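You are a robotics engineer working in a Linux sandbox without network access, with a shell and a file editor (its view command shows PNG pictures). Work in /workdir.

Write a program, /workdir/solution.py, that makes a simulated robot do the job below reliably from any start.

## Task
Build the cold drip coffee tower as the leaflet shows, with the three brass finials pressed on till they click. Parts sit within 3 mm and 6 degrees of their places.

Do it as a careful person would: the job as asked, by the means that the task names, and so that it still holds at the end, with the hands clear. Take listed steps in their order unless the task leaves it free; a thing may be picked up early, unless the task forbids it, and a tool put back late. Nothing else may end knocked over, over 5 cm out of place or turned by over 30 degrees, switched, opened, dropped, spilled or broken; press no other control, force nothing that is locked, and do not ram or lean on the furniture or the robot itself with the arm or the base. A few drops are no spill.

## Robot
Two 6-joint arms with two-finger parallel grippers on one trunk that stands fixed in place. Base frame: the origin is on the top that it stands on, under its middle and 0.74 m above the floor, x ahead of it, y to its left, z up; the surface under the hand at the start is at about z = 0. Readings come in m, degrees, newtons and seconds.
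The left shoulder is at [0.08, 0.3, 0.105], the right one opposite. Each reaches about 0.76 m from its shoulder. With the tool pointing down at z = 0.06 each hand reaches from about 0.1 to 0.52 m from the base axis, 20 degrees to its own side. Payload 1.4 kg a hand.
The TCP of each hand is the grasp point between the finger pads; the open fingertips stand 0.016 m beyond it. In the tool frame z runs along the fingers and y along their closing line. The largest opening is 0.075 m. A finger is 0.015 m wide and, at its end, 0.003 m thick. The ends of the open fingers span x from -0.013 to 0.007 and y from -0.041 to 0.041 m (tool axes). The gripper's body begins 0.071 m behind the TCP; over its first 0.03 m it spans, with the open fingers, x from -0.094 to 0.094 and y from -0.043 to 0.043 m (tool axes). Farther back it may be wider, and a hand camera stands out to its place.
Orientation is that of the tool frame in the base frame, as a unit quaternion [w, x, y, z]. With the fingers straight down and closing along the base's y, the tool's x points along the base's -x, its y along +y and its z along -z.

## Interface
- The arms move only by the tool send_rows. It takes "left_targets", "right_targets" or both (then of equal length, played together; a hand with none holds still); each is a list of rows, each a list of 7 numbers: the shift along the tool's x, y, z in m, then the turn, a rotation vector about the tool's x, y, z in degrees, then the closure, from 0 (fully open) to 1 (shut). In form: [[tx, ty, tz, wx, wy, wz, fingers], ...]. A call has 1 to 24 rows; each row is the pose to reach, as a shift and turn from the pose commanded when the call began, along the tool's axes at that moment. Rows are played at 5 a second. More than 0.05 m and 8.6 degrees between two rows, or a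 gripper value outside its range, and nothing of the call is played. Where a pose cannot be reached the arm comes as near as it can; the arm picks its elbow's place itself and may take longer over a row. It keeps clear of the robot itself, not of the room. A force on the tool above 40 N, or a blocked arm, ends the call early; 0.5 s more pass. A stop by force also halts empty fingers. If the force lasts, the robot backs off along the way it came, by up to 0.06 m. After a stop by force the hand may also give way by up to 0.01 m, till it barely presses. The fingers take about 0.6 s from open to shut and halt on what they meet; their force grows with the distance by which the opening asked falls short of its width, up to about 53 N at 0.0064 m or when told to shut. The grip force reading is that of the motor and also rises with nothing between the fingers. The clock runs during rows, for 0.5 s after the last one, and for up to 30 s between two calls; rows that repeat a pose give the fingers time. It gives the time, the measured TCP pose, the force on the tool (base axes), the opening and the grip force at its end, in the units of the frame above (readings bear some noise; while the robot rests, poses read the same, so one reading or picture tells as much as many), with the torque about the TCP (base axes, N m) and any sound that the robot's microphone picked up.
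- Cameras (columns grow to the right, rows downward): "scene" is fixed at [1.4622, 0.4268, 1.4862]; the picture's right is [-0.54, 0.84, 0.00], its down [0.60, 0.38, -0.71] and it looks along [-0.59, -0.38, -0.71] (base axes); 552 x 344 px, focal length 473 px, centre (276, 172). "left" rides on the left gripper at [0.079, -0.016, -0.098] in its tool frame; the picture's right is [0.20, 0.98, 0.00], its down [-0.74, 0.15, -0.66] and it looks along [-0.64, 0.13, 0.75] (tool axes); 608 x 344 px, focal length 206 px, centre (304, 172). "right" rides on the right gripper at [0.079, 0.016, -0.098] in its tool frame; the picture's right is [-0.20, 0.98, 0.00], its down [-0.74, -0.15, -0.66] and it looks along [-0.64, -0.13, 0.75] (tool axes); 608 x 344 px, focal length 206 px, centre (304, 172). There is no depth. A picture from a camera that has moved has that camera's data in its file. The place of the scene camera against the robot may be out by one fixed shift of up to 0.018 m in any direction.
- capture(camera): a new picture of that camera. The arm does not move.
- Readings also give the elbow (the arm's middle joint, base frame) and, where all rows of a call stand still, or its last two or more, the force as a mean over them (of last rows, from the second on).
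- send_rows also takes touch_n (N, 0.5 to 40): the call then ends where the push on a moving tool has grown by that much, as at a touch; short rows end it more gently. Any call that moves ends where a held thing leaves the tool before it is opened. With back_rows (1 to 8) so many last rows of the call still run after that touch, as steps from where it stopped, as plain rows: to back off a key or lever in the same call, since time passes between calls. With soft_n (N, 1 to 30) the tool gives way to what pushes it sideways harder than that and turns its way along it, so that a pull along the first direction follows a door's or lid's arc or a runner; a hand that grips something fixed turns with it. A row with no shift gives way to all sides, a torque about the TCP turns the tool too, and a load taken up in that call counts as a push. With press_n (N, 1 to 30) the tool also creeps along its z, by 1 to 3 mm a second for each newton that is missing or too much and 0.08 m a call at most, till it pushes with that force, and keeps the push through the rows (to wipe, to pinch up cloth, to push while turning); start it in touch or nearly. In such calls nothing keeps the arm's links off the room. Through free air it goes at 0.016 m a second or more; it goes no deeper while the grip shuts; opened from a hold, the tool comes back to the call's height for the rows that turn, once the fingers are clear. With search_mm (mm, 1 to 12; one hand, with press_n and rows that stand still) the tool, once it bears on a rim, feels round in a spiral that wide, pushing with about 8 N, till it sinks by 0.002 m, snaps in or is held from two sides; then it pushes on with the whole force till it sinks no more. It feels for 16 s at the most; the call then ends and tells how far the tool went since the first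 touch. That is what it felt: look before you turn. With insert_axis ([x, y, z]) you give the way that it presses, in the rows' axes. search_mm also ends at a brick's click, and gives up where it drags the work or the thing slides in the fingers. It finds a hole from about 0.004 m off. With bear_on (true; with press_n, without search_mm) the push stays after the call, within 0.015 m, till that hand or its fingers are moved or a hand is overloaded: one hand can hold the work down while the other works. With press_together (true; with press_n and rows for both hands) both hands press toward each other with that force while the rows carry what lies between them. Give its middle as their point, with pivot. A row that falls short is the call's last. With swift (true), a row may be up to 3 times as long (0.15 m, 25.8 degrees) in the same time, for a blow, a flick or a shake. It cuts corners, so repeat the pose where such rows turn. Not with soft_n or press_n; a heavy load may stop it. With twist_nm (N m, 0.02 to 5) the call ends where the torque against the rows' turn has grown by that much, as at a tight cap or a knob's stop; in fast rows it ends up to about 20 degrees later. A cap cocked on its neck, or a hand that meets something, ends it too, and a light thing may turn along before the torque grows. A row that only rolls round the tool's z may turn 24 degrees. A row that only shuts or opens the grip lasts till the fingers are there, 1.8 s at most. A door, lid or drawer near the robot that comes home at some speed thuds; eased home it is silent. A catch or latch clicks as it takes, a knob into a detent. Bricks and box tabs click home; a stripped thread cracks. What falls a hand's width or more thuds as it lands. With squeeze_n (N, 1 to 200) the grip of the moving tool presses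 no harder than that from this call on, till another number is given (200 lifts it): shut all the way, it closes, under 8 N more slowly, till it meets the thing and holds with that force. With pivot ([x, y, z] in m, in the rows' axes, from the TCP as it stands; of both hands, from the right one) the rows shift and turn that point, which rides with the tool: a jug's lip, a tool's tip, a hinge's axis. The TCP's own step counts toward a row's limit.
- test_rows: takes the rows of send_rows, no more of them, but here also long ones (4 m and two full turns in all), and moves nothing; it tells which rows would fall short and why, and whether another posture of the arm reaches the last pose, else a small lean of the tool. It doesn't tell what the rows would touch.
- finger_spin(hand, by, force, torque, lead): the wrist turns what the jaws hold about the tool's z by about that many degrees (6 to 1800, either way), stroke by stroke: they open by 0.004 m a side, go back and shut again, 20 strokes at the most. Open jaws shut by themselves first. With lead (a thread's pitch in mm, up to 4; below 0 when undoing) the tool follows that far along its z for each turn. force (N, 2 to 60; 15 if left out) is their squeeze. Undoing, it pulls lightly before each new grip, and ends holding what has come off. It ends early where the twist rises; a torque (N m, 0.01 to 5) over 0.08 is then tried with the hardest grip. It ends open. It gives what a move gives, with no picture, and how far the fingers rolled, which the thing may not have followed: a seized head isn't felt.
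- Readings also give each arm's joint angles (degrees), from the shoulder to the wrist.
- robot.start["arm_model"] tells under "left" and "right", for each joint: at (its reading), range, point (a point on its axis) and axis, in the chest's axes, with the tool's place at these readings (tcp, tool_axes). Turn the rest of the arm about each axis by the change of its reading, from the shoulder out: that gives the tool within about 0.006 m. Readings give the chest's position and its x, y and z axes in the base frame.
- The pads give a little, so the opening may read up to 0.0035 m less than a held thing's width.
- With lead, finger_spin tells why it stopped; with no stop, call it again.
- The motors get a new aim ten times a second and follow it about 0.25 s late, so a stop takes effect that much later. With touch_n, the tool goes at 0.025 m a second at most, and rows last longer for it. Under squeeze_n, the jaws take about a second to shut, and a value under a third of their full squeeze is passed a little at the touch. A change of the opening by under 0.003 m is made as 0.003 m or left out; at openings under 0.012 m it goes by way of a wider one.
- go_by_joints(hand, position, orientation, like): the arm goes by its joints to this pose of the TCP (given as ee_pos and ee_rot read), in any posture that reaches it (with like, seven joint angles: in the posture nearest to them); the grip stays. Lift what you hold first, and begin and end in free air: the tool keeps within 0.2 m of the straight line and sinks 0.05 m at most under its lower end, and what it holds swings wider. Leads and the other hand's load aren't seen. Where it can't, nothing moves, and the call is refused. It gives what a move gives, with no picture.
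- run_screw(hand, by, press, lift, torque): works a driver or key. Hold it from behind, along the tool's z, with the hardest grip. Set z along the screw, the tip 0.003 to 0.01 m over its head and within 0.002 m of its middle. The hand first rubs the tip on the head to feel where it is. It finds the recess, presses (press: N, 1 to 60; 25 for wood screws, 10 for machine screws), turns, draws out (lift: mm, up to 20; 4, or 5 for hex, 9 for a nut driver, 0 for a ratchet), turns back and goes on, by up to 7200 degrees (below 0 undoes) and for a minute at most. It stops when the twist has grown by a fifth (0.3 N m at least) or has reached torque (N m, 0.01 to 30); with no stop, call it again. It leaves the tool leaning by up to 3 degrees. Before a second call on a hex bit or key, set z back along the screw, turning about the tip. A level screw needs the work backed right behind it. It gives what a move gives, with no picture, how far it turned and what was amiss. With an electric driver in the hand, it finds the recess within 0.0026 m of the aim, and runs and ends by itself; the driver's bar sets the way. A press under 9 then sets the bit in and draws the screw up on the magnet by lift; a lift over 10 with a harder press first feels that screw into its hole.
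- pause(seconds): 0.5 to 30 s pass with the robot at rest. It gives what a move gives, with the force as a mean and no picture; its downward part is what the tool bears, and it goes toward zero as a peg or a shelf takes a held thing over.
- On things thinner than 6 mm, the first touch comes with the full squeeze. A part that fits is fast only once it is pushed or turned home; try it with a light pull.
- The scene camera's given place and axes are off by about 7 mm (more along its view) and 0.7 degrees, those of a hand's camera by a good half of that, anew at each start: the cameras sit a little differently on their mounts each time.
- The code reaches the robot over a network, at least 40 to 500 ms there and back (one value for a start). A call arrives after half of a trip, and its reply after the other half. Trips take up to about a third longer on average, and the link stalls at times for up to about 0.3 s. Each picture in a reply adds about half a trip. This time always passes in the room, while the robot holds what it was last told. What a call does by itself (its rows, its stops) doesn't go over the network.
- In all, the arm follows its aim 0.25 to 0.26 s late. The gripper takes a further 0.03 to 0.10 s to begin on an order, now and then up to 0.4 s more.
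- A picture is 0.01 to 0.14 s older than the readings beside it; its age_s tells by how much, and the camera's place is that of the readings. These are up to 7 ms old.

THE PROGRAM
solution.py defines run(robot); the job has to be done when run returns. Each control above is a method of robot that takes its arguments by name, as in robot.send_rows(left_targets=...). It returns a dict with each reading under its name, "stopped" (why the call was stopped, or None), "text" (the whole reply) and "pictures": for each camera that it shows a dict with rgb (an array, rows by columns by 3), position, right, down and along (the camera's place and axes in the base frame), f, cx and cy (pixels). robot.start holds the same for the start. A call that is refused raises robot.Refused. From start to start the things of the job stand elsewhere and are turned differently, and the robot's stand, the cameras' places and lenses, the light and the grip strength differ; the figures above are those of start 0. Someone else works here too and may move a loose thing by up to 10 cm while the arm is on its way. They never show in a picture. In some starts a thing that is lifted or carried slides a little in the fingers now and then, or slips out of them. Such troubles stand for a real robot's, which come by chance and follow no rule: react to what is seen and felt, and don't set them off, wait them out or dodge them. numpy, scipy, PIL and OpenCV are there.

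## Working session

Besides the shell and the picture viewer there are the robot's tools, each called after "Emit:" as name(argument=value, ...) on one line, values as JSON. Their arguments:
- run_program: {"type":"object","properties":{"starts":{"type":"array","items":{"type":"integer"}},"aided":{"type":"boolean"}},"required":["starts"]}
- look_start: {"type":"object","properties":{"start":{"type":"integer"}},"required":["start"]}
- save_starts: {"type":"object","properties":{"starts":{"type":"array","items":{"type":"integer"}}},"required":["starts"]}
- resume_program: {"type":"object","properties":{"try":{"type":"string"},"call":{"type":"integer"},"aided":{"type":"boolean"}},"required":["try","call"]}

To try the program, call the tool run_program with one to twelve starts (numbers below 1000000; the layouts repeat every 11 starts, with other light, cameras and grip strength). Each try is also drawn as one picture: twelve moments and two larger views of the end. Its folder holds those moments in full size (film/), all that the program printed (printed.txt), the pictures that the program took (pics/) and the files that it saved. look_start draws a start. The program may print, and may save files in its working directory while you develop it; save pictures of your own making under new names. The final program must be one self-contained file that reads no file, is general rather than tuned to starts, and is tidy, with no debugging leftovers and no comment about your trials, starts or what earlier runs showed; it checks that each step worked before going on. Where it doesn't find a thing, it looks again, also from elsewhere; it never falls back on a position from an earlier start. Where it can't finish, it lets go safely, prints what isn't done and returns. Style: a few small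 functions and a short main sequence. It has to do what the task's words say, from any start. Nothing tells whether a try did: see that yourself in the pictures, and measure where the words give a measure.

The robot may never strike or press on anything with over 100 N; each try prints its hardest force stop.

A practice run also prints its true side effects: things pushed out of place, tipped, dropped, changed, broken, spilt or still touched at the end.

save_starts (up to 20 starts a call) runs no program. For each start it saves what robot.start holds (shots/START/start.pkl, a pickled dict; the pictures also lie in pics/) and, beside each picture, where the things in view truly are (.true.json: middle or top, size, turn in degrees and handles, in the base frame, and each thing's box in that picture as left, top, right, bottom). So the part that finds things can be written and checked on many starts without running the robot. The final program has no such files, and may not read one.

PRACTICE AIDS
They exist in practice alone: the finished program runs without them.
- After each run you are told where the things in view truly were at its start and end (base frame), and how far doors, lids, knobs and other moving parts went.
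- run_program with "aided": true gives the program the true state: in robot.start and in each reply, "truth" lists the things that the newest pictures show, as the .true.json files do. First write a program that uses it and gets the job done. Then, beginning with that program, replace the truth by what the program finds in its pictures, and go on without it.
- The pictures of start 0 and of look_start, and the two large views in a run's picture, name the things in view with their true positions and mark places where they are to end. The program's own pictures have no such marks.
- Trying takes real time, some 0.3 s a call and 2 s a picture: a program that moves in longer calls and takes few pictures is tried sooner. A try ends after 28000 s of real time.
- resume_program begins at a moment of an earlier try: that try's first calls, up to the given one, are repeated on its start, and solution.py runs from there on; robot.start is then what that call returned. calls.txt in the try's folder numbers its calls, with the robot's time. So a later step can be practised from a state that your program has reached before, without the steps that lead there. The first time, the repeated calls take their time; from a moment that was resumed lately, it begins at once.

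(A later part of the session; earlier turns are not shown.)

Emit:
run_program(starts=[93,94,95,96,97,98,99,100,101,102,103])

```text
start 93: the program ran to its end; ended at 1444 s after 822 calls; force stops 0; side effects: none; picture: runs/048_start93/film.png
truly, at the start (base frame, m): tower base middle [0.231, -0.28, 0.012], turned 100.0 degrees; drip dish middle [0.335, -0.112, 0.008], turned 84.0 degrees; small carafe middle [0.196, -0.09, 0.044], turned 98.0 degrees; pale post middle [0.164, -0.597, 0.091], turned 92.0 degrees; dark post middle [0.166, -0.647, 0.091], turned 92.0 degrees; pale post middle [0.114, -0.599, 0.091], turned 92.0 degrees; dark post middle [0.116, -0.649, 0.091], turned 92.0 degrees; pale post middle [0.064, -0.6, 0.091], turned 92.0 degrees; dark post middle [0.066, -0.65, 0.091], turned 92.0 degrees; tower shelf middle [0.299, -0.496, 0.006], turned 87.0 degrees; tower shelf middle [0.108, -0.475, 0.006], turned 90.0 degrees; coffee cylinder middle [0.314, -0.013, 0.048], turned 93.0 degrees; steel filter middle [0.21, 0.017, 0.031], turned 78.0 degrees; red spreader middle [0.1, -0.004, 0.01], turned 118.0 degrees; water globe middle [0.325, 0.098, 0.049], turned 62.0 degrees; globe lid middle [0.105, 0.079, 0.009], turned 90.0 degrees
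truly, at the end (base frame, m): tower base middle [0.274, -0.279, 0.012], turned 99.0 degrees; drip dish middle [0.29, -0.276, 0.027], turned 48.0 degrees; small carafe middle [0.291, -0.276, 0.066], turned 48.0 degrees; pale post middle [0.333, -0.329, 0.093], turned 100.0 degrees; dark post middle [0.333, -0.329, 0.23], turned -82.0 degrees; pale post middle [0.224, -0.288, 0.093], turned -141.0 degrees; dark post middle [0.315, -0.214, 0.23], turned -79.0 degrees; pale post middle [0.314, -0.213, 0.093], turned -66.0 degrees; dark post middle [0.224, -0.287, 0.23], turned -110.0 degrees; tower shelf middle [0.274, -0.279, 0.282], turned 99.0 degrees; tower shelf middle [0.301, -0.29, 0.155], turned -141.0 degrees; coffee cylinder middle [0.29, -0.276, 0.189], turned 57.0 degrees; steel filter middle [0.291, -0.276, 0.196], turned 29.0 degrees; red spreader middle [0.29, -0.276, 0.239], turned -40.0 degrees; water globe middle [0.291, -0.276, 0.321], turned 8.0 degrees; globe lid middle [0.291, -0.276, 0.372], turned -61.0 degrees
finial 3: the finial is not where it was
The tower is built.

start 94: the program ran to its end; ended at 1390 s after 817 calls; force stops 0; side effects: none; picture: runs/048_start94/film.png
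truly, at the start (base frame, m): tower base middle [0.305, -0.274, 0.012], turned 92.0 degrees; drip dish middle [0.394, -0.122, 0.008], turned 94.0 degrees; small carafe middle [0.291, -0.117, 0.044], turned 73.0 degrees; white funnel middle [0.199, -0.107, 0.012], turned 81.0 degrees; pale post middle [0.268, -0.6, 0.091], turned 92.0 degrees; dark post middle [0.27, -0.65, 0.091], turned 92.0 degrees; pale post middle [0.218, -0.602, 0.091], turned 92.0 degrees; dark post middle [0.22, -0.652, 0.091], turned 92.0 degrees; pale post middle [0.168, -0.604, 0.091], turned 92.0 degrees; dark post middle [0.17, -0.654, 0.091], turned 92.0 degrees; tower shelf middle [0.396, -0.493, 0.006], turned 93.0 degrees; tower shelf middle [0.184, -0.465, 0.006], turned 90.0 degrees; coffee cylinder middle [0.416, -0.024, 0.048], turned 101.0 degrees; red spreader middle [0.155, 0.013, 0.01], turned 110.0 degrees; water globe middle [0.395, 0.108, 0.049], turned 114.0 degrees; globe lid middle [0.264, 0.096, 0.009], turned 92.0 degrees
truly, at the end (base frame, m): tower base middle [0.305, -0.274, 0.012], turned 92.0 degrees; drip dish middle [0.321, -0.273, 0.027], turned 63.0 degrees; small carafe middle [0.322, -0.273, 0.066], turned 30.0 degrees; pale post middle [0.358, -0.331, 0.093], turned 92.0 degrees; dark post middle [0.254, -0.276, 0.23], turned 154.0 degrees; pale post middle [0.353, -0.213, 0.093], turned 136.0 degrees; dark post middle [0.353, -0.213, 0.23], turned 151.0 degrees; pale post middle [0.254, -0.276, 0.093], turned 167.0 degrees; dark post middle [0.358, -0.331, 0.23], turned 123.0 degrees; tower shelf middle [0.305, -0.274, 0.282], turned 92.0 degrees; tower shelf middle [0.331, -0.288, 0.155], turned -148.0 degrees; coffee cylinder middle [0.321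, -0.273, 0.189], turned 60.0 degrees; steel filter middle [0.321, -0.273, 0.196], turned 58.0 degrees; water globe middle [0.322, -0.273, 0.321], turned 69.0 degrees; globe lid middle [0.322, -0.274, 0.372], turned 35.0 degrees; drip needle middle [0.322, -0.274, 0.338], turned 178.0 degrees
The tower is built.

start 95: the program ran to its end; ended at 1206 s after 748 calls; force stops 0; side effects: none; picture: runs/048_start95/film.png
truly, at the start (base frame, m): tower base middle [0.26, -0.216, 0.012], turned 96.0 degrees; drip dish middle [0.404, -0.051, 0.008], turned 74.0 degrees; small carafe middle [0.438, -0.177, 0.044], turned 86.0 degrees; white funnel middle [0.19, -0.057, 0.012], turned 87.0 degrees; pale post middle [0.305, -0.578, 0.091], turned 120.0 degrees; dark post middle [0.33, -0.621, 0.091], turned 120.0 degrees; pale post middle [0.262, -0.603, 0.091], turned 120.0 degrees; dark post middle [0.287, -0.646, 0.091], turned 120.0 degrees; pale post middle [0.219, -0.628, 0.091], turned 120.0 degrees; dark post middle [0.244, -0.671, 0.091], turned 120.0 degrees; tower shelf middle [0.447, -0.346, 0.006], turned 83.0 degrees; tower shelf middle [0.226, -0.43, 0.006], turned 97.0 degrees; coffee cylinder middle [0.488, 0.07, 0.048], turned 94.0 degrees; steel filter middle [0.371, 0.051, 0.031], turned 117.0 degrees; red spreader middle [0.27, 0.026, 0.01], turned 60.0 degrees; water globe middle [0.47, 0.159, 0.049], turned 88.0 degrees
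truly, at the end (base frame, m): tower base middle [0.265, -0.206, 0.012], turned 72.0 degrees; drip dish middle [0.282, -0.211, 0.027], turned 27.0 degrees; small carafe middle [0.281, -0.211, 0.066], turned 100.0 degrees; pale post middle [0.295, -0.278, 0.093], turned 117.0 degrees; dark post middle [0.296, -0.278, 0.23], turned -106.0 degrees; pale post middle [0.331, -0.166, 0.093], turned 119.0 degrees; dark post middle [0.331, -0.166, 0.23], turned -106.0 degrees; pale post middle [0.216, -0.191, 0.093], turned 179.0 degrees; dark post middle [0.216, -0.191, 0.23], turned -108.0 degrees; tower shelf middle [0.265, -0.206, 0.282], turned 72.0 degrees; tower shelf middle [0.285, -0.228, 0.155], turned -168.0 degrees; coffee cylinder middle [0.281, -0.211, 0.189], turned 85.0 degrees; steel filter middle [0.281, -0.211, 0.196], turned 104.0 degrees; water globe middle [0.281, -0.211, 0.321], turned 121.0 degrees; globe lid middle [0.281, -0.211, 0.372], turned 46.0 degrees; drip needle middle [0.28, -0.211, 0.338], turned -152.0 degrees
The tower is built.

start 96: the program ran to its end; ended at 1154 s after 769 calls; force stops 0; side effects: none; picture: runs/048_start96/film.png
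truly, at the start (base frame, m): tower base middle [0.245, -0.266, 0.012], turned 95.0 degrees; drip dish middle [0.429, -0.214, 0.008], turned 107.0 degrees; small carafe middle [0.274, -0.114, 0.044], turned 106.0 degrees; white funnel middle [0.111, -0.158, 0.012], turned 81.0 degrees; pale post middle [0.354, -0.635, 0.091], turned 78.0 degrees; dark post middle [0.344, -0.684, 0.091], turned 78.0 degrees; pale post middle [0.305, -0.625, 0.091], turned 78.0 degrees; dark post middle [0.295, -0.673, 0.091], turned 78.0 degrees; pale post middle [0.257, -0.614, 0.091], turned 78.0 degrees; dark post middle [0.246, -0.663, 0.091], turned 78.0 degrees; tower shelf middle [0.42, -0.451, 0.006], turned 91.0 degrees; tower shelf middle [0.182, -0.468, 0.006], turned 99.0 degrees; coffee cylinder middle [0.435, -0.042, 0.048], turned 94.0 degrees; steel filter middle [0.319, 0.009, 0.031], turned 86.0 degrees; red spreader middle [0.102, -0.073, 0.01], turned 100.0 degrees; water globe middle [0.373, 0.141, 0.049], turned 112.0 degrees
truly, at the end (base frame, m): tower base middle [0.269, -0.242, 0.012], turned 74.0 degrees; drip dish middle [0.286, -0.246, 0.027], turned 93.0 degrees; small carafe middle [0.284, -0.247, 0.066], turned 78.0 degrees; pale post middle [0.302, -0.312, 0.093], turned 101.0 degrees; dark post middle [0.334, -0.2, 0.23], turned 140.0 degrees; pale post middle [0.334, -0.199, 0.093], turned 117.0 degrees; dark post middle [0.302, -0.312, 0.23], turned 119.0 degrees; tower shelf middle [0.269, -0.242, 0.282], turned 74.0 degrees; tower shelf middle [0.29, -0.263, 0.155], turned -166.0 degrees; coffee cylinder middle [0.286, -0.247, 0.189], turned 80.0 degrees; steel filter middle [0.287, -0.247, 0.196], turned 56.0 degrees; red spreader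 middle [0.286, -0.247, 0.239], turned -24.0 degrees; water globe middle [0.285, -0.246, 0.321], turned 68.0 degrees; globe lid middle [0.284, -0.246, 0.372], turned 3.0 degrees; drip needle middle [0.284, -0.246, 0.338], turned 143.0 degrees; brass finial middle [0.302, -0.312, 0.302], turned -162.0 degrees
The tower is built.

start 97: the program ran to its end; ended at 1319 s after 800 calls; force stops 0; side effects: none; picture: runs/048_start97/film.png
truly, at the start (base frame, m): tower base middle [0.232, -0.283, 0.012], turned 93.0 degrees; drip dish middle [0.286, -0.115, 0.008], turned 79.0 degrees; small carafe middle [0.176, -0.121, 0.044], turned 112.0 degrees; white funnel middle [-0.048, -0.234, 0.012], turned 69.0 degrees; pale post middle [0.249, -0.635, 0.091], turned 100.0 degrees; dark post middle [0.257, -0.684, 0.091], turned 100.0 degrees; pale post middle [0.2, -0.643, 0.091], turned 100.0 degrees; dark post middle [0.208, -0.693, 0.091], turned 100.0 degrees; pale post middle [0.15, -0.652, 0.091], turned 100.0 degrees; dark post middle [0.159, -0.701, 0.091], turned 100.0 degrees; tower shelf middle [0.284, -0.476, 0.006], turned 93.0 degrees; tower shelf middle [0.074, -0.477, 0.006], turned 86.0 degrees; coffee cylinder middle [0.313, 0.005, 0.048], turned 85.0 degrees; steel filter middle [0.198, 0.001, 0.031], turned 101.0 degrees; red spreader middle [0.106, -0.008, 0.01], turned 100.0 degrees; water globe middle [0.316, 0.106, 0.049], turned 82.0 degrees
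truly, at the end (base frame, m): tower base middle [0.274, -0.285, 0.012], turned 93.0 degrees; drip dish middle [0.291, -0.284, 0.027], turned 37.0 degrees; small carafe middle [0.291, -0.284, 0.066], turned 56.0 degrees; white funnel middle [0.29, -0.284, 0.114], turned -30.0 degrees; pale post middle [0.327, -0.341, 0.093], turned 94.0 degrees; dark post middle [0.327, -0.341, 0.23], turned -82.0 degrees; pale post middle [0.322, -0.223, 0.093], turned 137.0 degrees; dark post middle [0.322, -0.223, 0.23], turned -87.0 degrees; pale post middle [0.222, -0.287, 0.093], turned 169.0 degrees; dark post middle [0.222, -0.288, 0.23], turned -116.0 degrees; tower shelf middle [0.274, -0.285, 0.282], turned 93.0 degrees; tower shelf middle [0.299, -0.298, 0.155], turned -147.0 degrees; coffee cylinder middle [0.29, -0.285, 0.189], turned 44.0 degrees; steel filter middle [0.291, -0.285, 0.196], turned 44.0 degrees; red spreader middle [0.291, -0.285, 0.239], turned -63.0 degrees; water globe middle [0.291, -0.284, 0.321], turned 25.0 degrees
coffee cylinder: the coffee cylinder is not where it was
The tower is built.

start 98: the program ran to its end; ended at 1184 s after 786 calls; force stops 0; side effects: none; picture: runs/048_start98/film.png
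truly, at the start (base frame, m): tower base middle [0.307, -0.285, 0.012], turned 95.0 degrees; drip dish middle [0.412, -0.109, 0.008], turned 98.0 degrees; small carafe middle [0.292, -0.085, 0.044], turned 90.0 degrees; white funnel middle [0.135, -0.096, 0.012], turned 68.0 degrees; pale post middle [0.28, -0.614, 0.091], turned 104.0 degrees; dark post middle [0.291, -0.663, 0.091], turned 104.0 degrees; pale post middle [0.231, -0.626, 0.091], turned 104.0 degrees; dark post middle [0.243, -0.674, 0.091], turned 104.0 degrees; pale post middle [0.182, -0.638, 0.091], turned 104.0 degrees; dark post middle [0.194, -0.686, 0.091], turned 104.0 degrees; tower shelf middle [0.404, -0.485, 0.006], turned 91.0 degrees; tower shelf middle [0.13, -0.473, 0.006], turned 89.0 degrees; coffee cylinder middle [0.388, -0.008, 0.048], turned 86.0 degrees; steel filter middle [0.295, 0.02, 0.031], turned 100.0 degrees; red spreader middle [0.173, 0.016, 0.01], turned 86.0 degrees; water globe middle [0.351, 0.139, 0.049], turned 90.0 degrees
truly, at the end (base frame, m): tower base middle [0.307, -0.285, 0.012], turned 95.0 degrees; drip dish middle [0.324, -0.284, 0.027], turned 57.0 degrees; small carafe middle [0.324, -0.284, 0.066], turned 52.0 degrees; pale post middle [0.363, -0.34, 0.093], turned 98.0 degrees; dark post middle [0.363, -0.34, 0.23], turned -85.0 degrees; pale post middle [0.256, -0.291, 0.093], turned 170.0 degrees; dark post middle [0.257, -0.29, 0.23], turned -127.0 degrees; tower shelf middle [0.308, -0.286, 0.282], turned 95.0 degrees; tower shelf middle [0.334, -0.298, 0.155], turned -145.0 degrees; coffee cylinder middle [0.324, -0.284, 0.189], turned 47.0 degrees; steel filter middle [0.324, -0.283, 0.196], turned 46.0 degrees; red spreader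 middle [0.324, -0.284, 0.239], turned -1.0 degrees; water globe middle [0.325, -0.284, 0.321], turned 36.0 degrees; globe lid middle [0.324, -0.284, 0.372], turned 14.0 degrees; drip needle middle [0.324, -0.284, 0.338], turned -177.0 degrees; brass finial middle [0.363, -0.34, 0.302], turned -155.0 degrees
The tower is built.

start 99: the program ran to its end; ended at 1344 s after 729 calls; force stops 0; side effects: none; picture: runs/048_start99/film.png
truly, at the start (base frame, m): tower base middle [0.26, -0.222, 0.012], turned 88.0 degrees; drip dish middle [0.482, -0.194, 0.008], turned 124.0 degrees; small carafe middle [0.336, -0.058, 0.044], turned 60.0 degrees; white funnel middle [0.221, -0.066, 0.012], turned 111.0 degrees; pale post middle [0.345, -0.621, 0.091], turned 77.0 degrees; dark post middle [0.334, -0.67, 0.091], turned 77.0 degrees; pale post middle [0.297, -0.61, 0.091], turned 77.0 degrees; dark post middle [0.285, -0.659, 0.091], turned 77.0 degrees; pale post middle [0.248, -0.599, 0.091], turned 77.0 degrees; dark post middle [0.237, -0.647, 0.091], turned 77.0 degrees; tower shelf middle [0.448, -0.403, 0.006], turned 79.0 degrees; tower shelf middle [0.228, -0.442, 0.006], turned 87.0 degrees; coffee cylinder middle [0.463, -0.049, 0.048], turned 75.0 degrees; water globe middle [0.433, 0.149, 0.049], turned 73.0 degrees; globe lid middle [0.225, 0.161, 0.009], turned 119.0 degrees; drip needle middle [0.189, -0.637, 0.065], turned 77.0 degrees
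truly, at the end (base frame, m): tower base middle [0.272, -0.217, 0.012], turned 65.0 degrees; drip dish middle [0.288, -0.223, 0.027], turned 114.0 degrees; small carafe middle [0.286, -0.223, 0.066], turned 38.0 degrees; pale post middle [0.294, -0.291, 0.093], turned 96.0 degrees; dark post middle [0.226, -0.195, 0.23], turned -175.0 degrees; pale post middle [0.343, -0.185, 0.093], turned 110.0 degrees; dark post middle [0.343, -0.185, 0.23], turned 126.0 degrees; pale post middle [0.226, -0.195, 0.093], turned 126.0 degrees; dark post middle [0.294, -0.291, 0.23], turned 97.0 degrees; tower shelf middle [0.273, -0.216, 0.282], turned 65.0 degrees; tower shelf middle [0.289, -0.24, 0.155], turned -175.0 degrees; coffee cylinder middle [0.288, -0.223, 0.189], turned 79.0 degrees; steel filter middle [0.288, -0.224, 0.196], turned 64.0 degrees; water globe middle [0.287, -0.223, 0.321], turned 95.0 degrees; globe lid middle [0.286, -0.224, 0.372], turned 66.0 degrees; drip needle middle [0.286, -0.224, 0.338], turned -180.0 degrees
The tower is built.

start 100: the program ran to its end; ended at 1797 s after 953 calls; force stops 0; side effects: none; picture: runs/048_start100/film.png
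truly, at the start (base frame, m): tower base middle [0.219, -0.272, 0.012], turned 81.0 degrees; drip dish middle [0.428, -0.171, 0.008], turned 99.0 degrees; small carafe middle [0.303, -0.104, 0.044], turned 74.0 degrees; white funnel middle [0.204, -0.096, 0.012], turned 115.0 degrees; pale post middle [0.241, -0.617, 0.091], turned 99.0 degrees; dark post middle [0.249, -0.667, 0.091], turned 99.0 degrees; pale post middle [0.191, -0.625, 0.091], turned 99.0 degrees; dark post middle [0.199, -0.675, 0.091], turned 99.0 degrees; pale post middle [0.142, -0.633, 0.091], turned 99.0 degrees; dark post middle [0.15, -0.683, 0.091], turned 99.0 degrees; tower shelf middle [0.403, -0.516, 0.006], turned 101.0 degrees; tower shelf middle [0.165, -0.475, 0.006], turned 93.0 degrees; coffee cylinder middle [0.436, 0.003, 0.048], turned 103.0 degrees; steel filter middle [0.335, 0.007, 0.031], turned 76.0 degrees; red spreader middle [0.189, 0.018, 0.01], turned 89.0 degrees; water globe middle [0.397, 0.11, 0.049], turned 104.0 degrees
truly, at the end (base frame, m): tower base middle [0.257, -0.254, 0.012], turned 61.0 degrees; drip dish middle [0.272, -0.261, 0.027], turned 86.0 degrees; small carafe middle [0.272, -0.262, 0.066], turned 45.0 degrees; pale post middle [0.273, -0.329, 0.093], turned 94.0 degrees; dark post middle [0.273, -0.329, 0.23], turned -120.0 degrees; pale post middle [0.33, -0.226, 0.093], turned 107.0 degrees; dark post middle [0.33, -0.226, 0.23], turned -119.0 degrees; pale post middle [0.212, -0.229, 0.093], turned -177.0 degrees; dark post middle [0.212, -0.228, 0.23], turned -89.0 degrees; tower shelf middle [0.272, -0.278, 0.282], turned -179.0 degrees; tower shelf middle [0.257, -0.253, 0.155], turned 61.0 degrees; coffee cylinder middle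 [0.271, -0.261, 0.189], turned 76.0 degrees; steel filter middle [0.272, -0.262, 0.196], turned 48.0 degrees; red spreader middle [0.271, -0.261, 0.239], turned 30.0 degrees; water globe middle [0.272, -0.262, 0.321], turned 60.0 degrees; globe lid middle [0.175, -0.374, 0.009], turned -9.0 degrees
finial 3: the part has slipped out of the fingers
globe: stopped in row 17 (right hand): the arm was blocked; the commanded pose is now the measured one
needle: out of reach
needle: the lid is not where it was
needle: the lid is not where it was
needle: the lid is not where it was
needle: the lid is not where it was
needle: the lid is not where it was
needle: out of reach
needle: the needle is not in its place
Not done: needle

start 101: the program ran to its end; ended at 1326 s after 843 calls; force stops 0; side effects: none; picture: runs/048_start101/film.png
truly, at the start (base frame, m): tower base middle [0.298, -0.283, 0.012], turned 87.0 degrees; drip dish middle [0.414, -0.106, 0.008], turned 89.0 degrees; small carafe middle [0.306, -0.13, 0.044], turned 101.0 degrees; white funnel middle [0.128, -0.193, 0.012], turned 62.0 degrees; pale post middle [0.226, -0.615, 0.091], turned 105.0 degrees; dark post middle [0.239, -0.663, 0.091], turned 105.0 degrees; pale post middle [0.177, -0.628, 0.091], turned 105.0 degrees; dark post middle [0.19, -0.676, 0.091], turned 105.0 degrees; pale post middle [0.129, -0.641, 0.091], turned 105.0 degrees; dark post middle [0.142, -0.689, 0.091], turned 105.0 degrees; tower shelf middle [0.386, -0.496, 0.006], turned 87.0 degrees; tower shelf middle [0.208, -0.475, 0.006], turned 90.0 degrees; coffee cylinder middle [0.445, -0.005, 0.048], turned 103.0 degrees; steel filter middle [0.318, -0.013, 0.031], turned 68.0 degrees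; red spreader middle [0.201, 0.007, 0.01], turned 98.0 degrees; water globe middle [0.405, 0.136, 0.049], turned 75.0 degrees
truly, at the end (base frame, m): tower base middle [0.298, -0.284, 0.012], turned 87.0 degrees; drip dish middle [0.314, -0.285, 0.027], turned 53.0 degrees; small carafe middle [0.315, -0.284, 0.066], turned 69.0 degrees; pale post middle [0.346, -0.346, 0.093], turned 88.0 degrees; dark post middle [0.346, -0.345, 0.23], turned -93.0 degrees; pale post middle [0.353, -0.228, 0.093], turned 132.0 degrees; dark post middle [0.353, -0.228, 0.23], turned -93.0 degrees; pale post middle [0.247, -0.281, 0.093], turned 177.0 degrees; dark post middle [0.247, -0.281, 0.23], turned -102.0 degrees; tower shelf middle [0.299, -0.284, 0.282], turned 87.0 degrees; tower shelf middle [0.298, -0.284, 0.155], turned 86.0 degrees; coffee cylinder middle [0.315, -0.284, 0.189], turned 71.0 degrees; steel filter middle [0.316, -0.284, 0.196], turned 19.0 degrees; red spreader middle [0.314, -0.284, 0.239], turned 48.0 degrees; water globe middle [0.315, -0.285, 0.321], turned 28.0 degrees; globe lid middle [0.314, -0.286, 0.372], turned 31.0 degrees
finial 2: the part has slipped out of the fingers
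The tower is built.

start 102: the program ran to its end; ended at 1448 s after 787 calls; force stops 0; side effects: none; picture: runs/048_start102/film.png
truly, at the start (base frame, m): tower base middle [0.24, -0.267, 0.012], turned 101.0 degrees; drip dish middle [0.398, -0.137, 0.008], turned 84.0 degrees; small carafe middle [0.294, -0.092, 0.044], turned 98.0 degrees; white funnel middle [0.183, -0.113, 0.012], turned 79.0 degrees; pale post middle [0.359, -0.615, 0.091], turned 86.0 degrees; dark post middle [0.356, -0.664, 0.091], turned 86.0 degrees; pale post middle [0.31, -0.611, 0.091], turned 86.0 degrees; dark post middle [0.306, -0.661, 0.091], turned 86.0 degrees; pale post middle [0.26, -0.607, 0.091], turned 86.0 degrees; dark post middle [0.256, -0.657, 0.091], turned 86.0 degrees; tower shelf middle [0.411, -0.471, 0.006], turned 96.0 degrees; tower shelf middle [0.217, -0.481, 0.006], turned 90.0 degrees; coffee cylinder middle [0.391, 0.05, 0.048], turned 94.0 degrees; steel filter middle [0.298, 0.016, 0.031], turned 107.0 degrees; red spreader middle [0.146, 0.017, 0.01], turned 101.0 degrees; water globe middle [0.4, 0.15, 0.049], turned 82.0 degrees
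truly, at the end (base frame, m): tower base middle [0.28, -0.288, 0.012], turned 121.0 degrees; drip dish middle [0.295, -0.278, 0.027], turned 69.0 degrees; small carafe middle [0.293, -0.279, 0.066], turned 53.0 degrees; white funnel middle [0.293, -0.279, 0.114], turned 33.0 degrees; pale post middle [0.354, -0.312, 0.093], turned 122.0 degrees; dark post middle [0.237, -0.314, 0.23], turned 135.0 degrees; dark post middle [0.293, -0.212, 0.23], turned 107.0 degrees; pale post middle [0.236, -0.314, 0.093], turned 166.0 degrees; dark post middle [0.354, -0.312, 0.23], turned 108.0 degrees; tower shelf middle [0.28, -0.288, 0.282], turned 121.0 degrees; tower shelf middle [0.28, -0.288, 0.155], turned 121.0 degrees; coffee cylinder middle [0.294, -0.279, 0.189], turned 51.0 degrees; steel filter middle [0.295, -0.278, 0.196], turned 63.0 degrees; red spreader middle [0.294, -0.279, 0.239], turned -49.0 degrees; water globe middle [0.294, -0.28, 0.321], turned 38.0 degrees; globe lid middle [0.294, -0.28, 0.372], turned -57.0 degrees
The tower is built.

start 103: the program ran to its end; ended at 1416 s after 794 calls; force stops 0; side effects: none; picture: runs/048_start103/film.png
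truly, at the start (base frame, m): tower base middle [0.253, -0.288, 0.012], turned 87.0 degrees; drip dish middle [0.451, -0.189, 0.008], turned 92.0 degrees; small carafe middle [0.277, -0.106, 0.044], turned 70.0 degrees; white funnel middle [0.159, -0.109, 0.012], turned 74.0 degrees; pale post middle [0.243, -0.641, 0.091], turned 96.0 degrees; dark post middle [0.248, -0.691, 0.091], turned 96.0 degrees; pale post middle [0.193, -0.646, 0.091], turned 96.0 degrees; dark post middle [0.198, -0.696, 0.091], turned 96.0 degrees; pale post middle [0.144, -0.651, 0.091], turned 96.0 degrees; dark post middle [0.148, -0.701, 0.091], turned 96.0 degrees; tower shelf middle [0.397, -0.514, 0.006], turned 84.0 degrees; tower shelf middle [0.19, -0.507, 0.006], turned 91.0 degrees; coffee cylinder middle [0.443, -0.058, 0.048], turned 75.0 degrees; steel filter middle [0.297, 0.019, 0.031], turned 65.0 degrees; red spreader middle [0.191, 0.018, 0.01], turned 71.0 degrees; water globe middle [0.408, 0.143, 0.049], turned 69.0 degrees
truly, at the end (base frame, m): tower base middle [0.281, -0.273, 0.012], turned 65.0 degrees; drip dish middle [0.296, -0.28, 0.027], turned 67.0 degrees; small carafe middle [0.295, -0.28, 0.066], turned 33.0 degrees; white funnel middle [0.295, -0.28, 0.114], turned 34.0 degrees; pale post middle [0.301, -0.349, 0.093], turned 94.0 degrees; dark post middle [0.301, -0.348, 0.23], turned -115.0 degrees; pale post middle [0.234, -0.252, 0.093], turned 155.0 degrees; dark post middle [0.351, -0.243, 0.23], turned -114.0 degrees; pale post middle [0.352, -0.242, 0.093], turned 110.0 degrees; dark post middle [0.234, -0.252, 0.23], turned -114.0 degrees; tower shelf middle [0.281, -0.274, 0.282], turned 65.0 degrees; tower shelf middle [0.297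, -0.297, 0.155], turned -175.0 degrees; coffee cylinder middle [0.296, -0.28, 0.189], turned 92.0 degrees; steel filter middle [0.297, -0.28, 0.196], turned 12.0 degrees; red spreader middle [0.297, -0.279, 0.239], turned -2.0 degrees; water globe middle [0.296, -0.28, 0.321], turned 11.0 degrees
coffee cylinder: the part has slipped out of the fingers
The tower is built.
```

View /workdir/runs/048_start100/film.png

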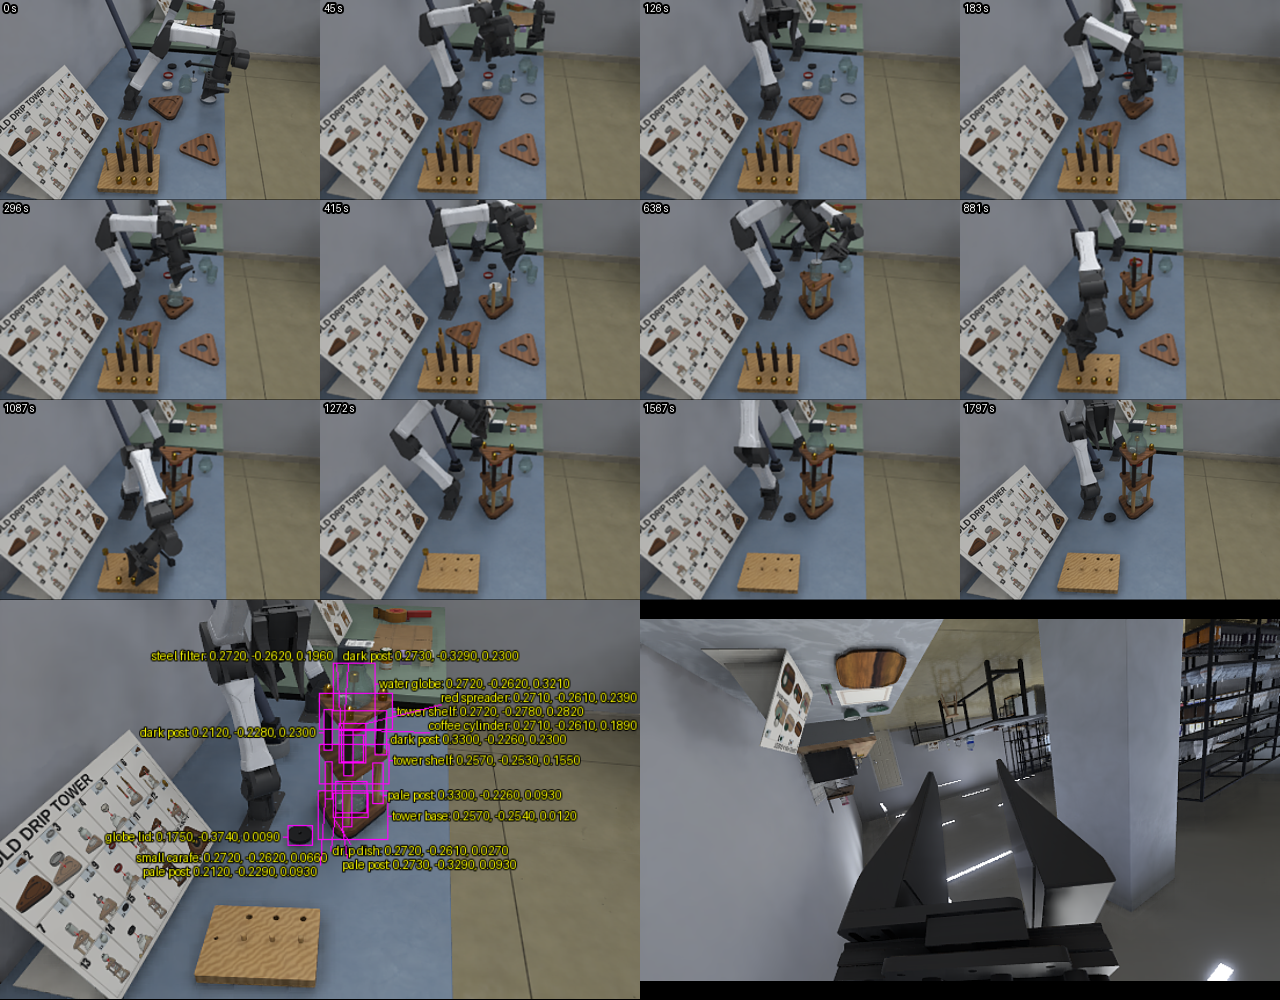

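```bash
cd /workdir; ls runs/048_start100; tail -270 runs/048_start100/calls.txt | awk '{printf "%s:%s:%s  ", $1,$2,substr($4,1,3)} END{print ""}'; ls runs/048_start100/pics | grep png | tail -120 | tr '\n' ' '; cat dev/show.py dev/mont.py
```

```text
calls.txt
film
film.png
pics
printed.txt
solution.py
684:1268.6:sen  685:1270.6:sen  686:1271.0:cap  687:1272.4:sen  688:1273.8:sen  689:1274.1:cap  690:1275.9:sen  691:1276.9:sen  692:1277.9:sen  693:1279.2:sen  694:1281.0:sen  695:1283.0:sen  696:1284.6:sen  697:1286.3:sen  698:1288.2:sen  699:1290.0:sen  700:1291.6:sen  701:1293.1:sen  702:1295.3:sen  703:1300.9:sen  704:1303.5:sen  705:1305.1:sen  706:1309.8:sen  707:1311.1:sen  708:1313.0:sen  709:1314.0:sen  710:1315.3:sen  711:1316.7:sen  712:1317.0:cap  713:1318.4:sen  714:1319.8:sen  715:1320.2:cap  716:1321.7:sen  717:1322.7:sen  718:1323.7:sen  719:1324.9:sen  720:1326.5:sen  721:1328.6:sen  722:1328.9:cap  723:1334.6:sen  724:1340.5:sen  725:1342.2:sen  726:1342.5:cap  727:1343.1:cap  728:1346.1:sen  729:1347.2:sen  730:1348.2:sen  731:1348.5:cap  732:1349.0:cap  733:1351.4:sen  734:1352.6:sen  735:1353.6:sen  736:1354.0:cap  737:1354.6:cap  738:1356.8:sen  739:1357.9:sen  740:1359.0:sen  741:1359.3:cap  742:1359.8:cap  743:1363.5:sen  744:1363.8:cap  745:1364.3:cap  746:1366.9:sen  747:1369.0:sen  748:1369.3:cap  749:1369.8:cap  750:1376.1:sen  751:1377.9:sen  752:1379.3:sen  753:1384.8:sen  754:1385.2:cap  755:1386.4:sen  756:1388.0:sen  757:1388.4:cap  758:1389.8:sen  759:1391.2:sen  760:1393.0:sen  761:1393.4:cap  762:1399.6:sen  763:1405.6:sen  764:1408.0:sen  765:1408.3:cap  766:1408.8:cap  767:1411.2:sen  768:1412.2:sen  769:1412.6:cap  770:1413.1:cap  771:1415.8:sen  772:1416.3:cap  773:1416.7:cap  774:1419.1:sen  775:1420.9:sen  776:1421.2:cap  777:1421.8:cap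  778:1428.1:sen  779:1430.8:sen  780:1432.7:sen  781:1438.9:sen  782:1441.0:sen  783:1441.3:cap  784:1443.0:sen  785:1444.4:sen  786:1444.7:cap  787:1446.0:sen  788:1447.2:sen  789:1448.2:sen  790:1449.7:sen  791:1450.7:sen  792:1453.5:sen  793:1455.3:sen  794:1455.7:cap  795:1462.0:sen  796:1464.1:sen  797:1470.0:sen  798:1473.0:sen  799:1473.3:cap  800:1473.8:cap  801:1476.7:sen  802:1477.7:sen  803:1479.0:sen  804:1479.3:cap  805:1479.8:cap  806:1486.9:sen  807:1489.7:sen  808:1490.0:cap  809:1490.4:cap  810:1492.7:sen  811:1493.7:sen  812:1494.7:sen  813:1495.0:cap  814:1495.5:cap  815:1501.9:sen  816:1504.5:sen  817:1504.8:cap  818:1505.3:cap  819:1507.5:sen  820:1508.7:sen  821:1510.0:sen  822:1510.3:cap  823:1510.8:cap  824:1518.0:sen  825:1521.7:sen  826:1522.0:cap  827:1522.6:cap  828:1525.4:sen  829:1525.8:cap  830:1526.3:cap  831:1530.4:sen  832:1530.7:cap  833:1531.2:cap  834:1533.8:sen  835:1535.0:sen  836:1536.1:sen  837:1542.2:sen  838:1545.8:sen  839:1548.1:sen  840:1549.4:sen  841:1550.6:sen  842:1550.9:cap  843:1551.5:cap  844:1554.6:sen  845:1554.9:cap  846:1555.4:cap  847:1558.5:sen  848:1564.1:sen  849:1566.9:sen  850:1569.7:sen  851:1575.6:sen  852:1578.1:sen  853:1578.5:cap  854:1578.9:cap  855:1585.7:sen  856:1588.2:sen  857:1590.2:sen  858:1596.2:sen  859:1598.4:sen  860:1598.7:cap  861:1599.2:cap  862:1602.0:sen  863:1607.6:sen  864:1609.8:sen  865:1611.5:sen  866:1617.4:sen  867:1620.3:sen  868:1620.6:cap  869:1621.1:cap  870:1624.2:sen  871:1630.0:sen  872:1632.8:sen  873:1635.3:sen  874:1641.1:sen  875:1643.4:sen  876:1643.8:cap  877:1644.2:cap  878:1651.0:sen  879:1653.3:sen  880:1655.8:sen  881:1661.6:sen  882:1662.6:sen  883:1663.0:cap  884:1663.5:cap  885:1666.7:sen  886:1672.4:sen  887:1673.4:sen  888:1679.0:sen  889:1684.8:sen  890:1687.1:sen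  891:1687.5:cap  892:1687.9:cap  893:1691.2:sen  894:1692.4:sen  895:1693.4:sen  896:1693.7:cap  897:1694.2:cap  898:1701.3:sen  899:1703.7:sen  900:1704.0:cap  901:1704.5:cap  902:1707.2:sen  903:1712.5:sen  904:1714.3:sen  905:1720.3:sen  906:1722.9:sen  907:1723.3:cap  908:1723.9:cap  909:1727.2:sen  910:1728.5:sen  911:1729.5:sen  912:1729.8:cap  913:1730.3:cap  914:1735.4:sen  915:1735.7:cap  916:1736.2:cap  917:1738.2:sen  918:1739.3:sen  919:1740.3:sen  920:1740.6:cap  921:1741.1:cap  922:1743.9:sen  923:1744.3:cap  924:1744.8:cap  925:1746.8:sen  926:1747.8:sen  927:1748.8:sen  928:1749.1:cap  929:1749.6:cap  930:1754.4:sen  931:1754.9:cap  932:1755.3:cap  933:1758.6:sen  934:1758.9:cap  935:1759.4:cap  936:1763.5:sen  937:1763.8:cap  938:1764.3:cap  939:1768.6:sen  940:1769.0:cap  941:1769.4:cap  942:1773.5:sen  943:1773.9:cap  944:1774.5:cap  945:1777.0:sen  946:1779.1:sen  947:1779.4:cap  948:1779.8:cap  949:1781.8:sen  950:1783.8:sen  951:1788.7:sen  952:1794.3:sen  953:1796.4:sen  
641_right.png 642_left.png 645_right.png 646_left.png 648_right.png 649_left.png 652_right.png 653_left.png 656_right.png 658_right.png 676_right.png 678_right.png 685_right.png 690_right.png 692_right.png 694_right.png 696_right.png 698_right.png 703_right.png 705_right.png 712_right.png 717_right.png 718_left.png 721_right.png 722_left.png 725_right.png 726_left.png 729_right.png 730_left.png 732_right.png 733_left.png 736_right.png 737_left.png 740_right.png 744_right.png 767_right.png 770_right.png 777_right.png 782_right.png 783_left.png 787_right.png 788_left.png 792_right.png 793_left.png 797_right.png 798_left.png 800_right.png 801_left.png 804_right.png 805_left.png 810_right.png 813_right.png 817_right.png 821_right.png 822_left.png 826_right.png 827_left.png 829_right.png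 830_left.png 833_right.png 834_left.png 840_right.png 843_right.png 851_right.png 856_right.png 857_left.png 861_right.png 862_left.png 866_right.png 867_left.png 871_right.png 872_left.png 875_right.png 876_left.png 880_right.png 881_left.png 884_right.png 885_left.png 887_right.png 888_left.png 890_right.png 891_left.png 900_right.png 901_left.png 903_right.png 904_left.png 912_right.png 913_left.png 919_right.png 920_left.png 927_right.png 928_left.png 935_right.png 936_left.png 943_right.png 944_left.png 951_right.png 952_left.png 956_right.png 957_left.png 960_right.png 961_left.png 967_right.png 968_left.png 972_right.png 973_left.png 975_right.png 976_left.png 981_right.png 982_left.png 984_right.png 985_left.png 989_right.png 990_left.png 992_right.png 993_left.png 995_right.png 996_left.png 998_right.png 999_left.png import sys,glob,os
sys.path.insert(0,'/workdir/dev')
from mont import mont
run=glob.glob('/workdir/runs/'+sys.argv[1])[0]; cols=int(sys.argv[2]); sc=float(sys.argv[3])
files=[f for f in sorted(glob.glob(run+'/pics/*.png'),key=lambda f:int(os.path.basename(f).split('_')[0])) if not os.path.basename(f).startswith('000')]
caps=[int(l.split()[0]) for l in open(run+'/calls.txt') if 'capture' in l]
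c0=int((__import__("re").search(r"^CALL0=(\d+)",open(run+"/solution.py").read(),8) or [0,0])[1]); caps=[c for c in caps if c>c0]; d=dict(zip(caps,files[-len(caps):] if c0 else files)); want=[]
for a in sys.argv[4:]:
    if '-' in a: lo,hi=map(int,a.split('-')); want+=[c for c in caps if lo<=c<=hi]
    else: want.append(min(caps,key=lambda c:abs(c-int(a))))
mont([d[c] for c in want],cols,sc,labels=want)
import cv2, numpy as np, sys
def mont(ims,cols=2,scale=1.0,out='/workdir/v/a.png',labels=None):
    ims=[cv2.imread(i) if isinstance(i,str) else np.ascontiguousarray(i[...,::-1]) for i in ims]
    ims=[cv2.resize(i,None,fx=scale,fy=scale,interpolation=cv2.INTER_CUBIC if scale>=1 else cv2.INTER_AREA) for i in ims]
    H=max(i.shape[0] for i in ims); W=max(i.shape[1] for i in ims)
    rows=(len(ims)+cols-1)//cols
    M=np.zeros((rows*H,cols*W,3),np.uint8)
    for k,i in enumerate(ims):
        if labels: cv2.putText(i,str(labels[k]),(3,14),0,0.5,(0,255,255),1)
        M[k//cols*H:k//cols*H+i.shape[0],k%cols*W:k%cols*W+i.shape[1]]=i
    cv2.imwrite(out,M)
if __name__=='__main__':
    import os
    mont(sys.argv[3:],int(sys.argv[1]),float(sys.argv[2]),labels=[os.path.basename(f) for f in sys.argv[3:]])
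```

```bash
cd /workdir; python3 dev/show.py 048_start100 4 0.62 776-777 799-854
```

```text
(no output)
```

View /workdir/v/a.png

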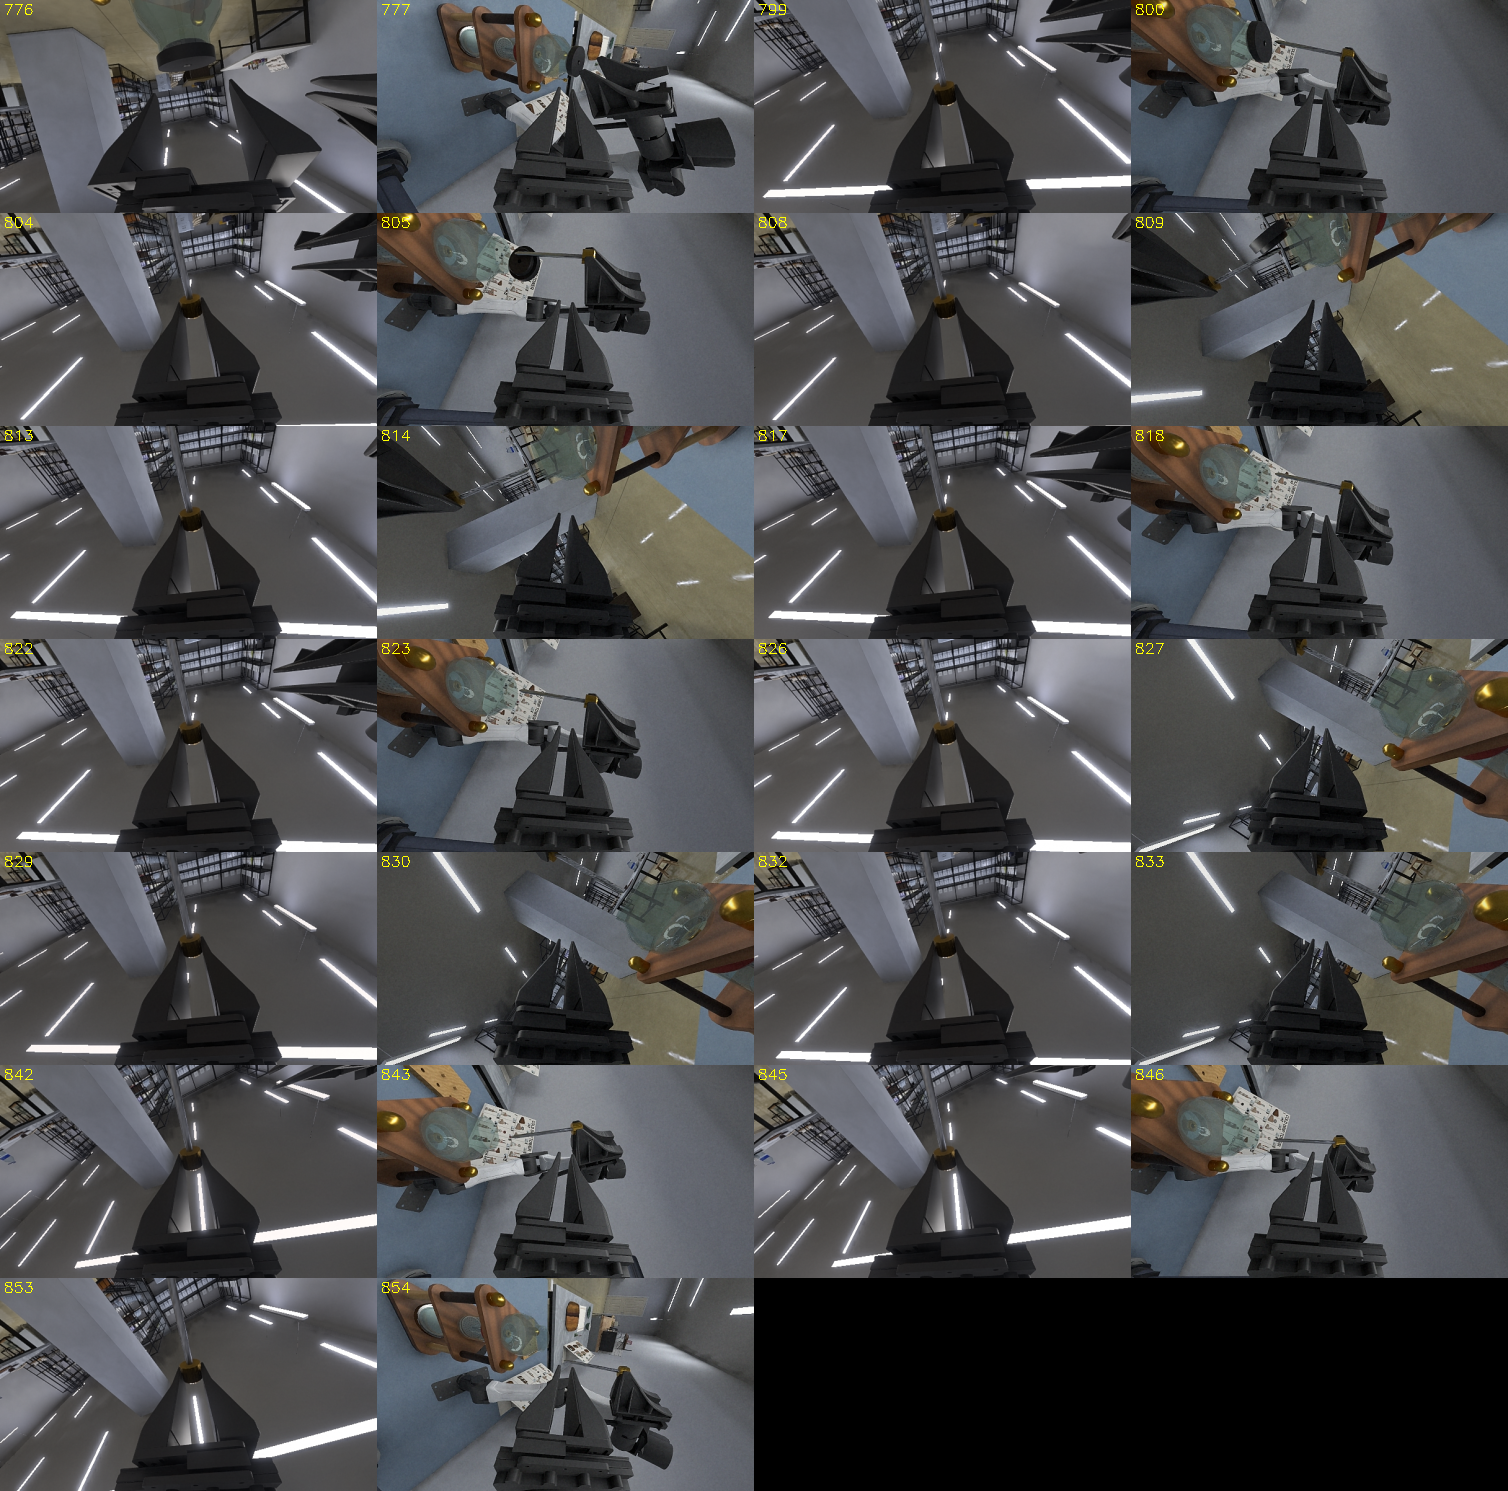

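```bash
cd /workdir; python3 dev/show.py 048_start100 2 1.3 794 799-809
```

```text
(no output)
```

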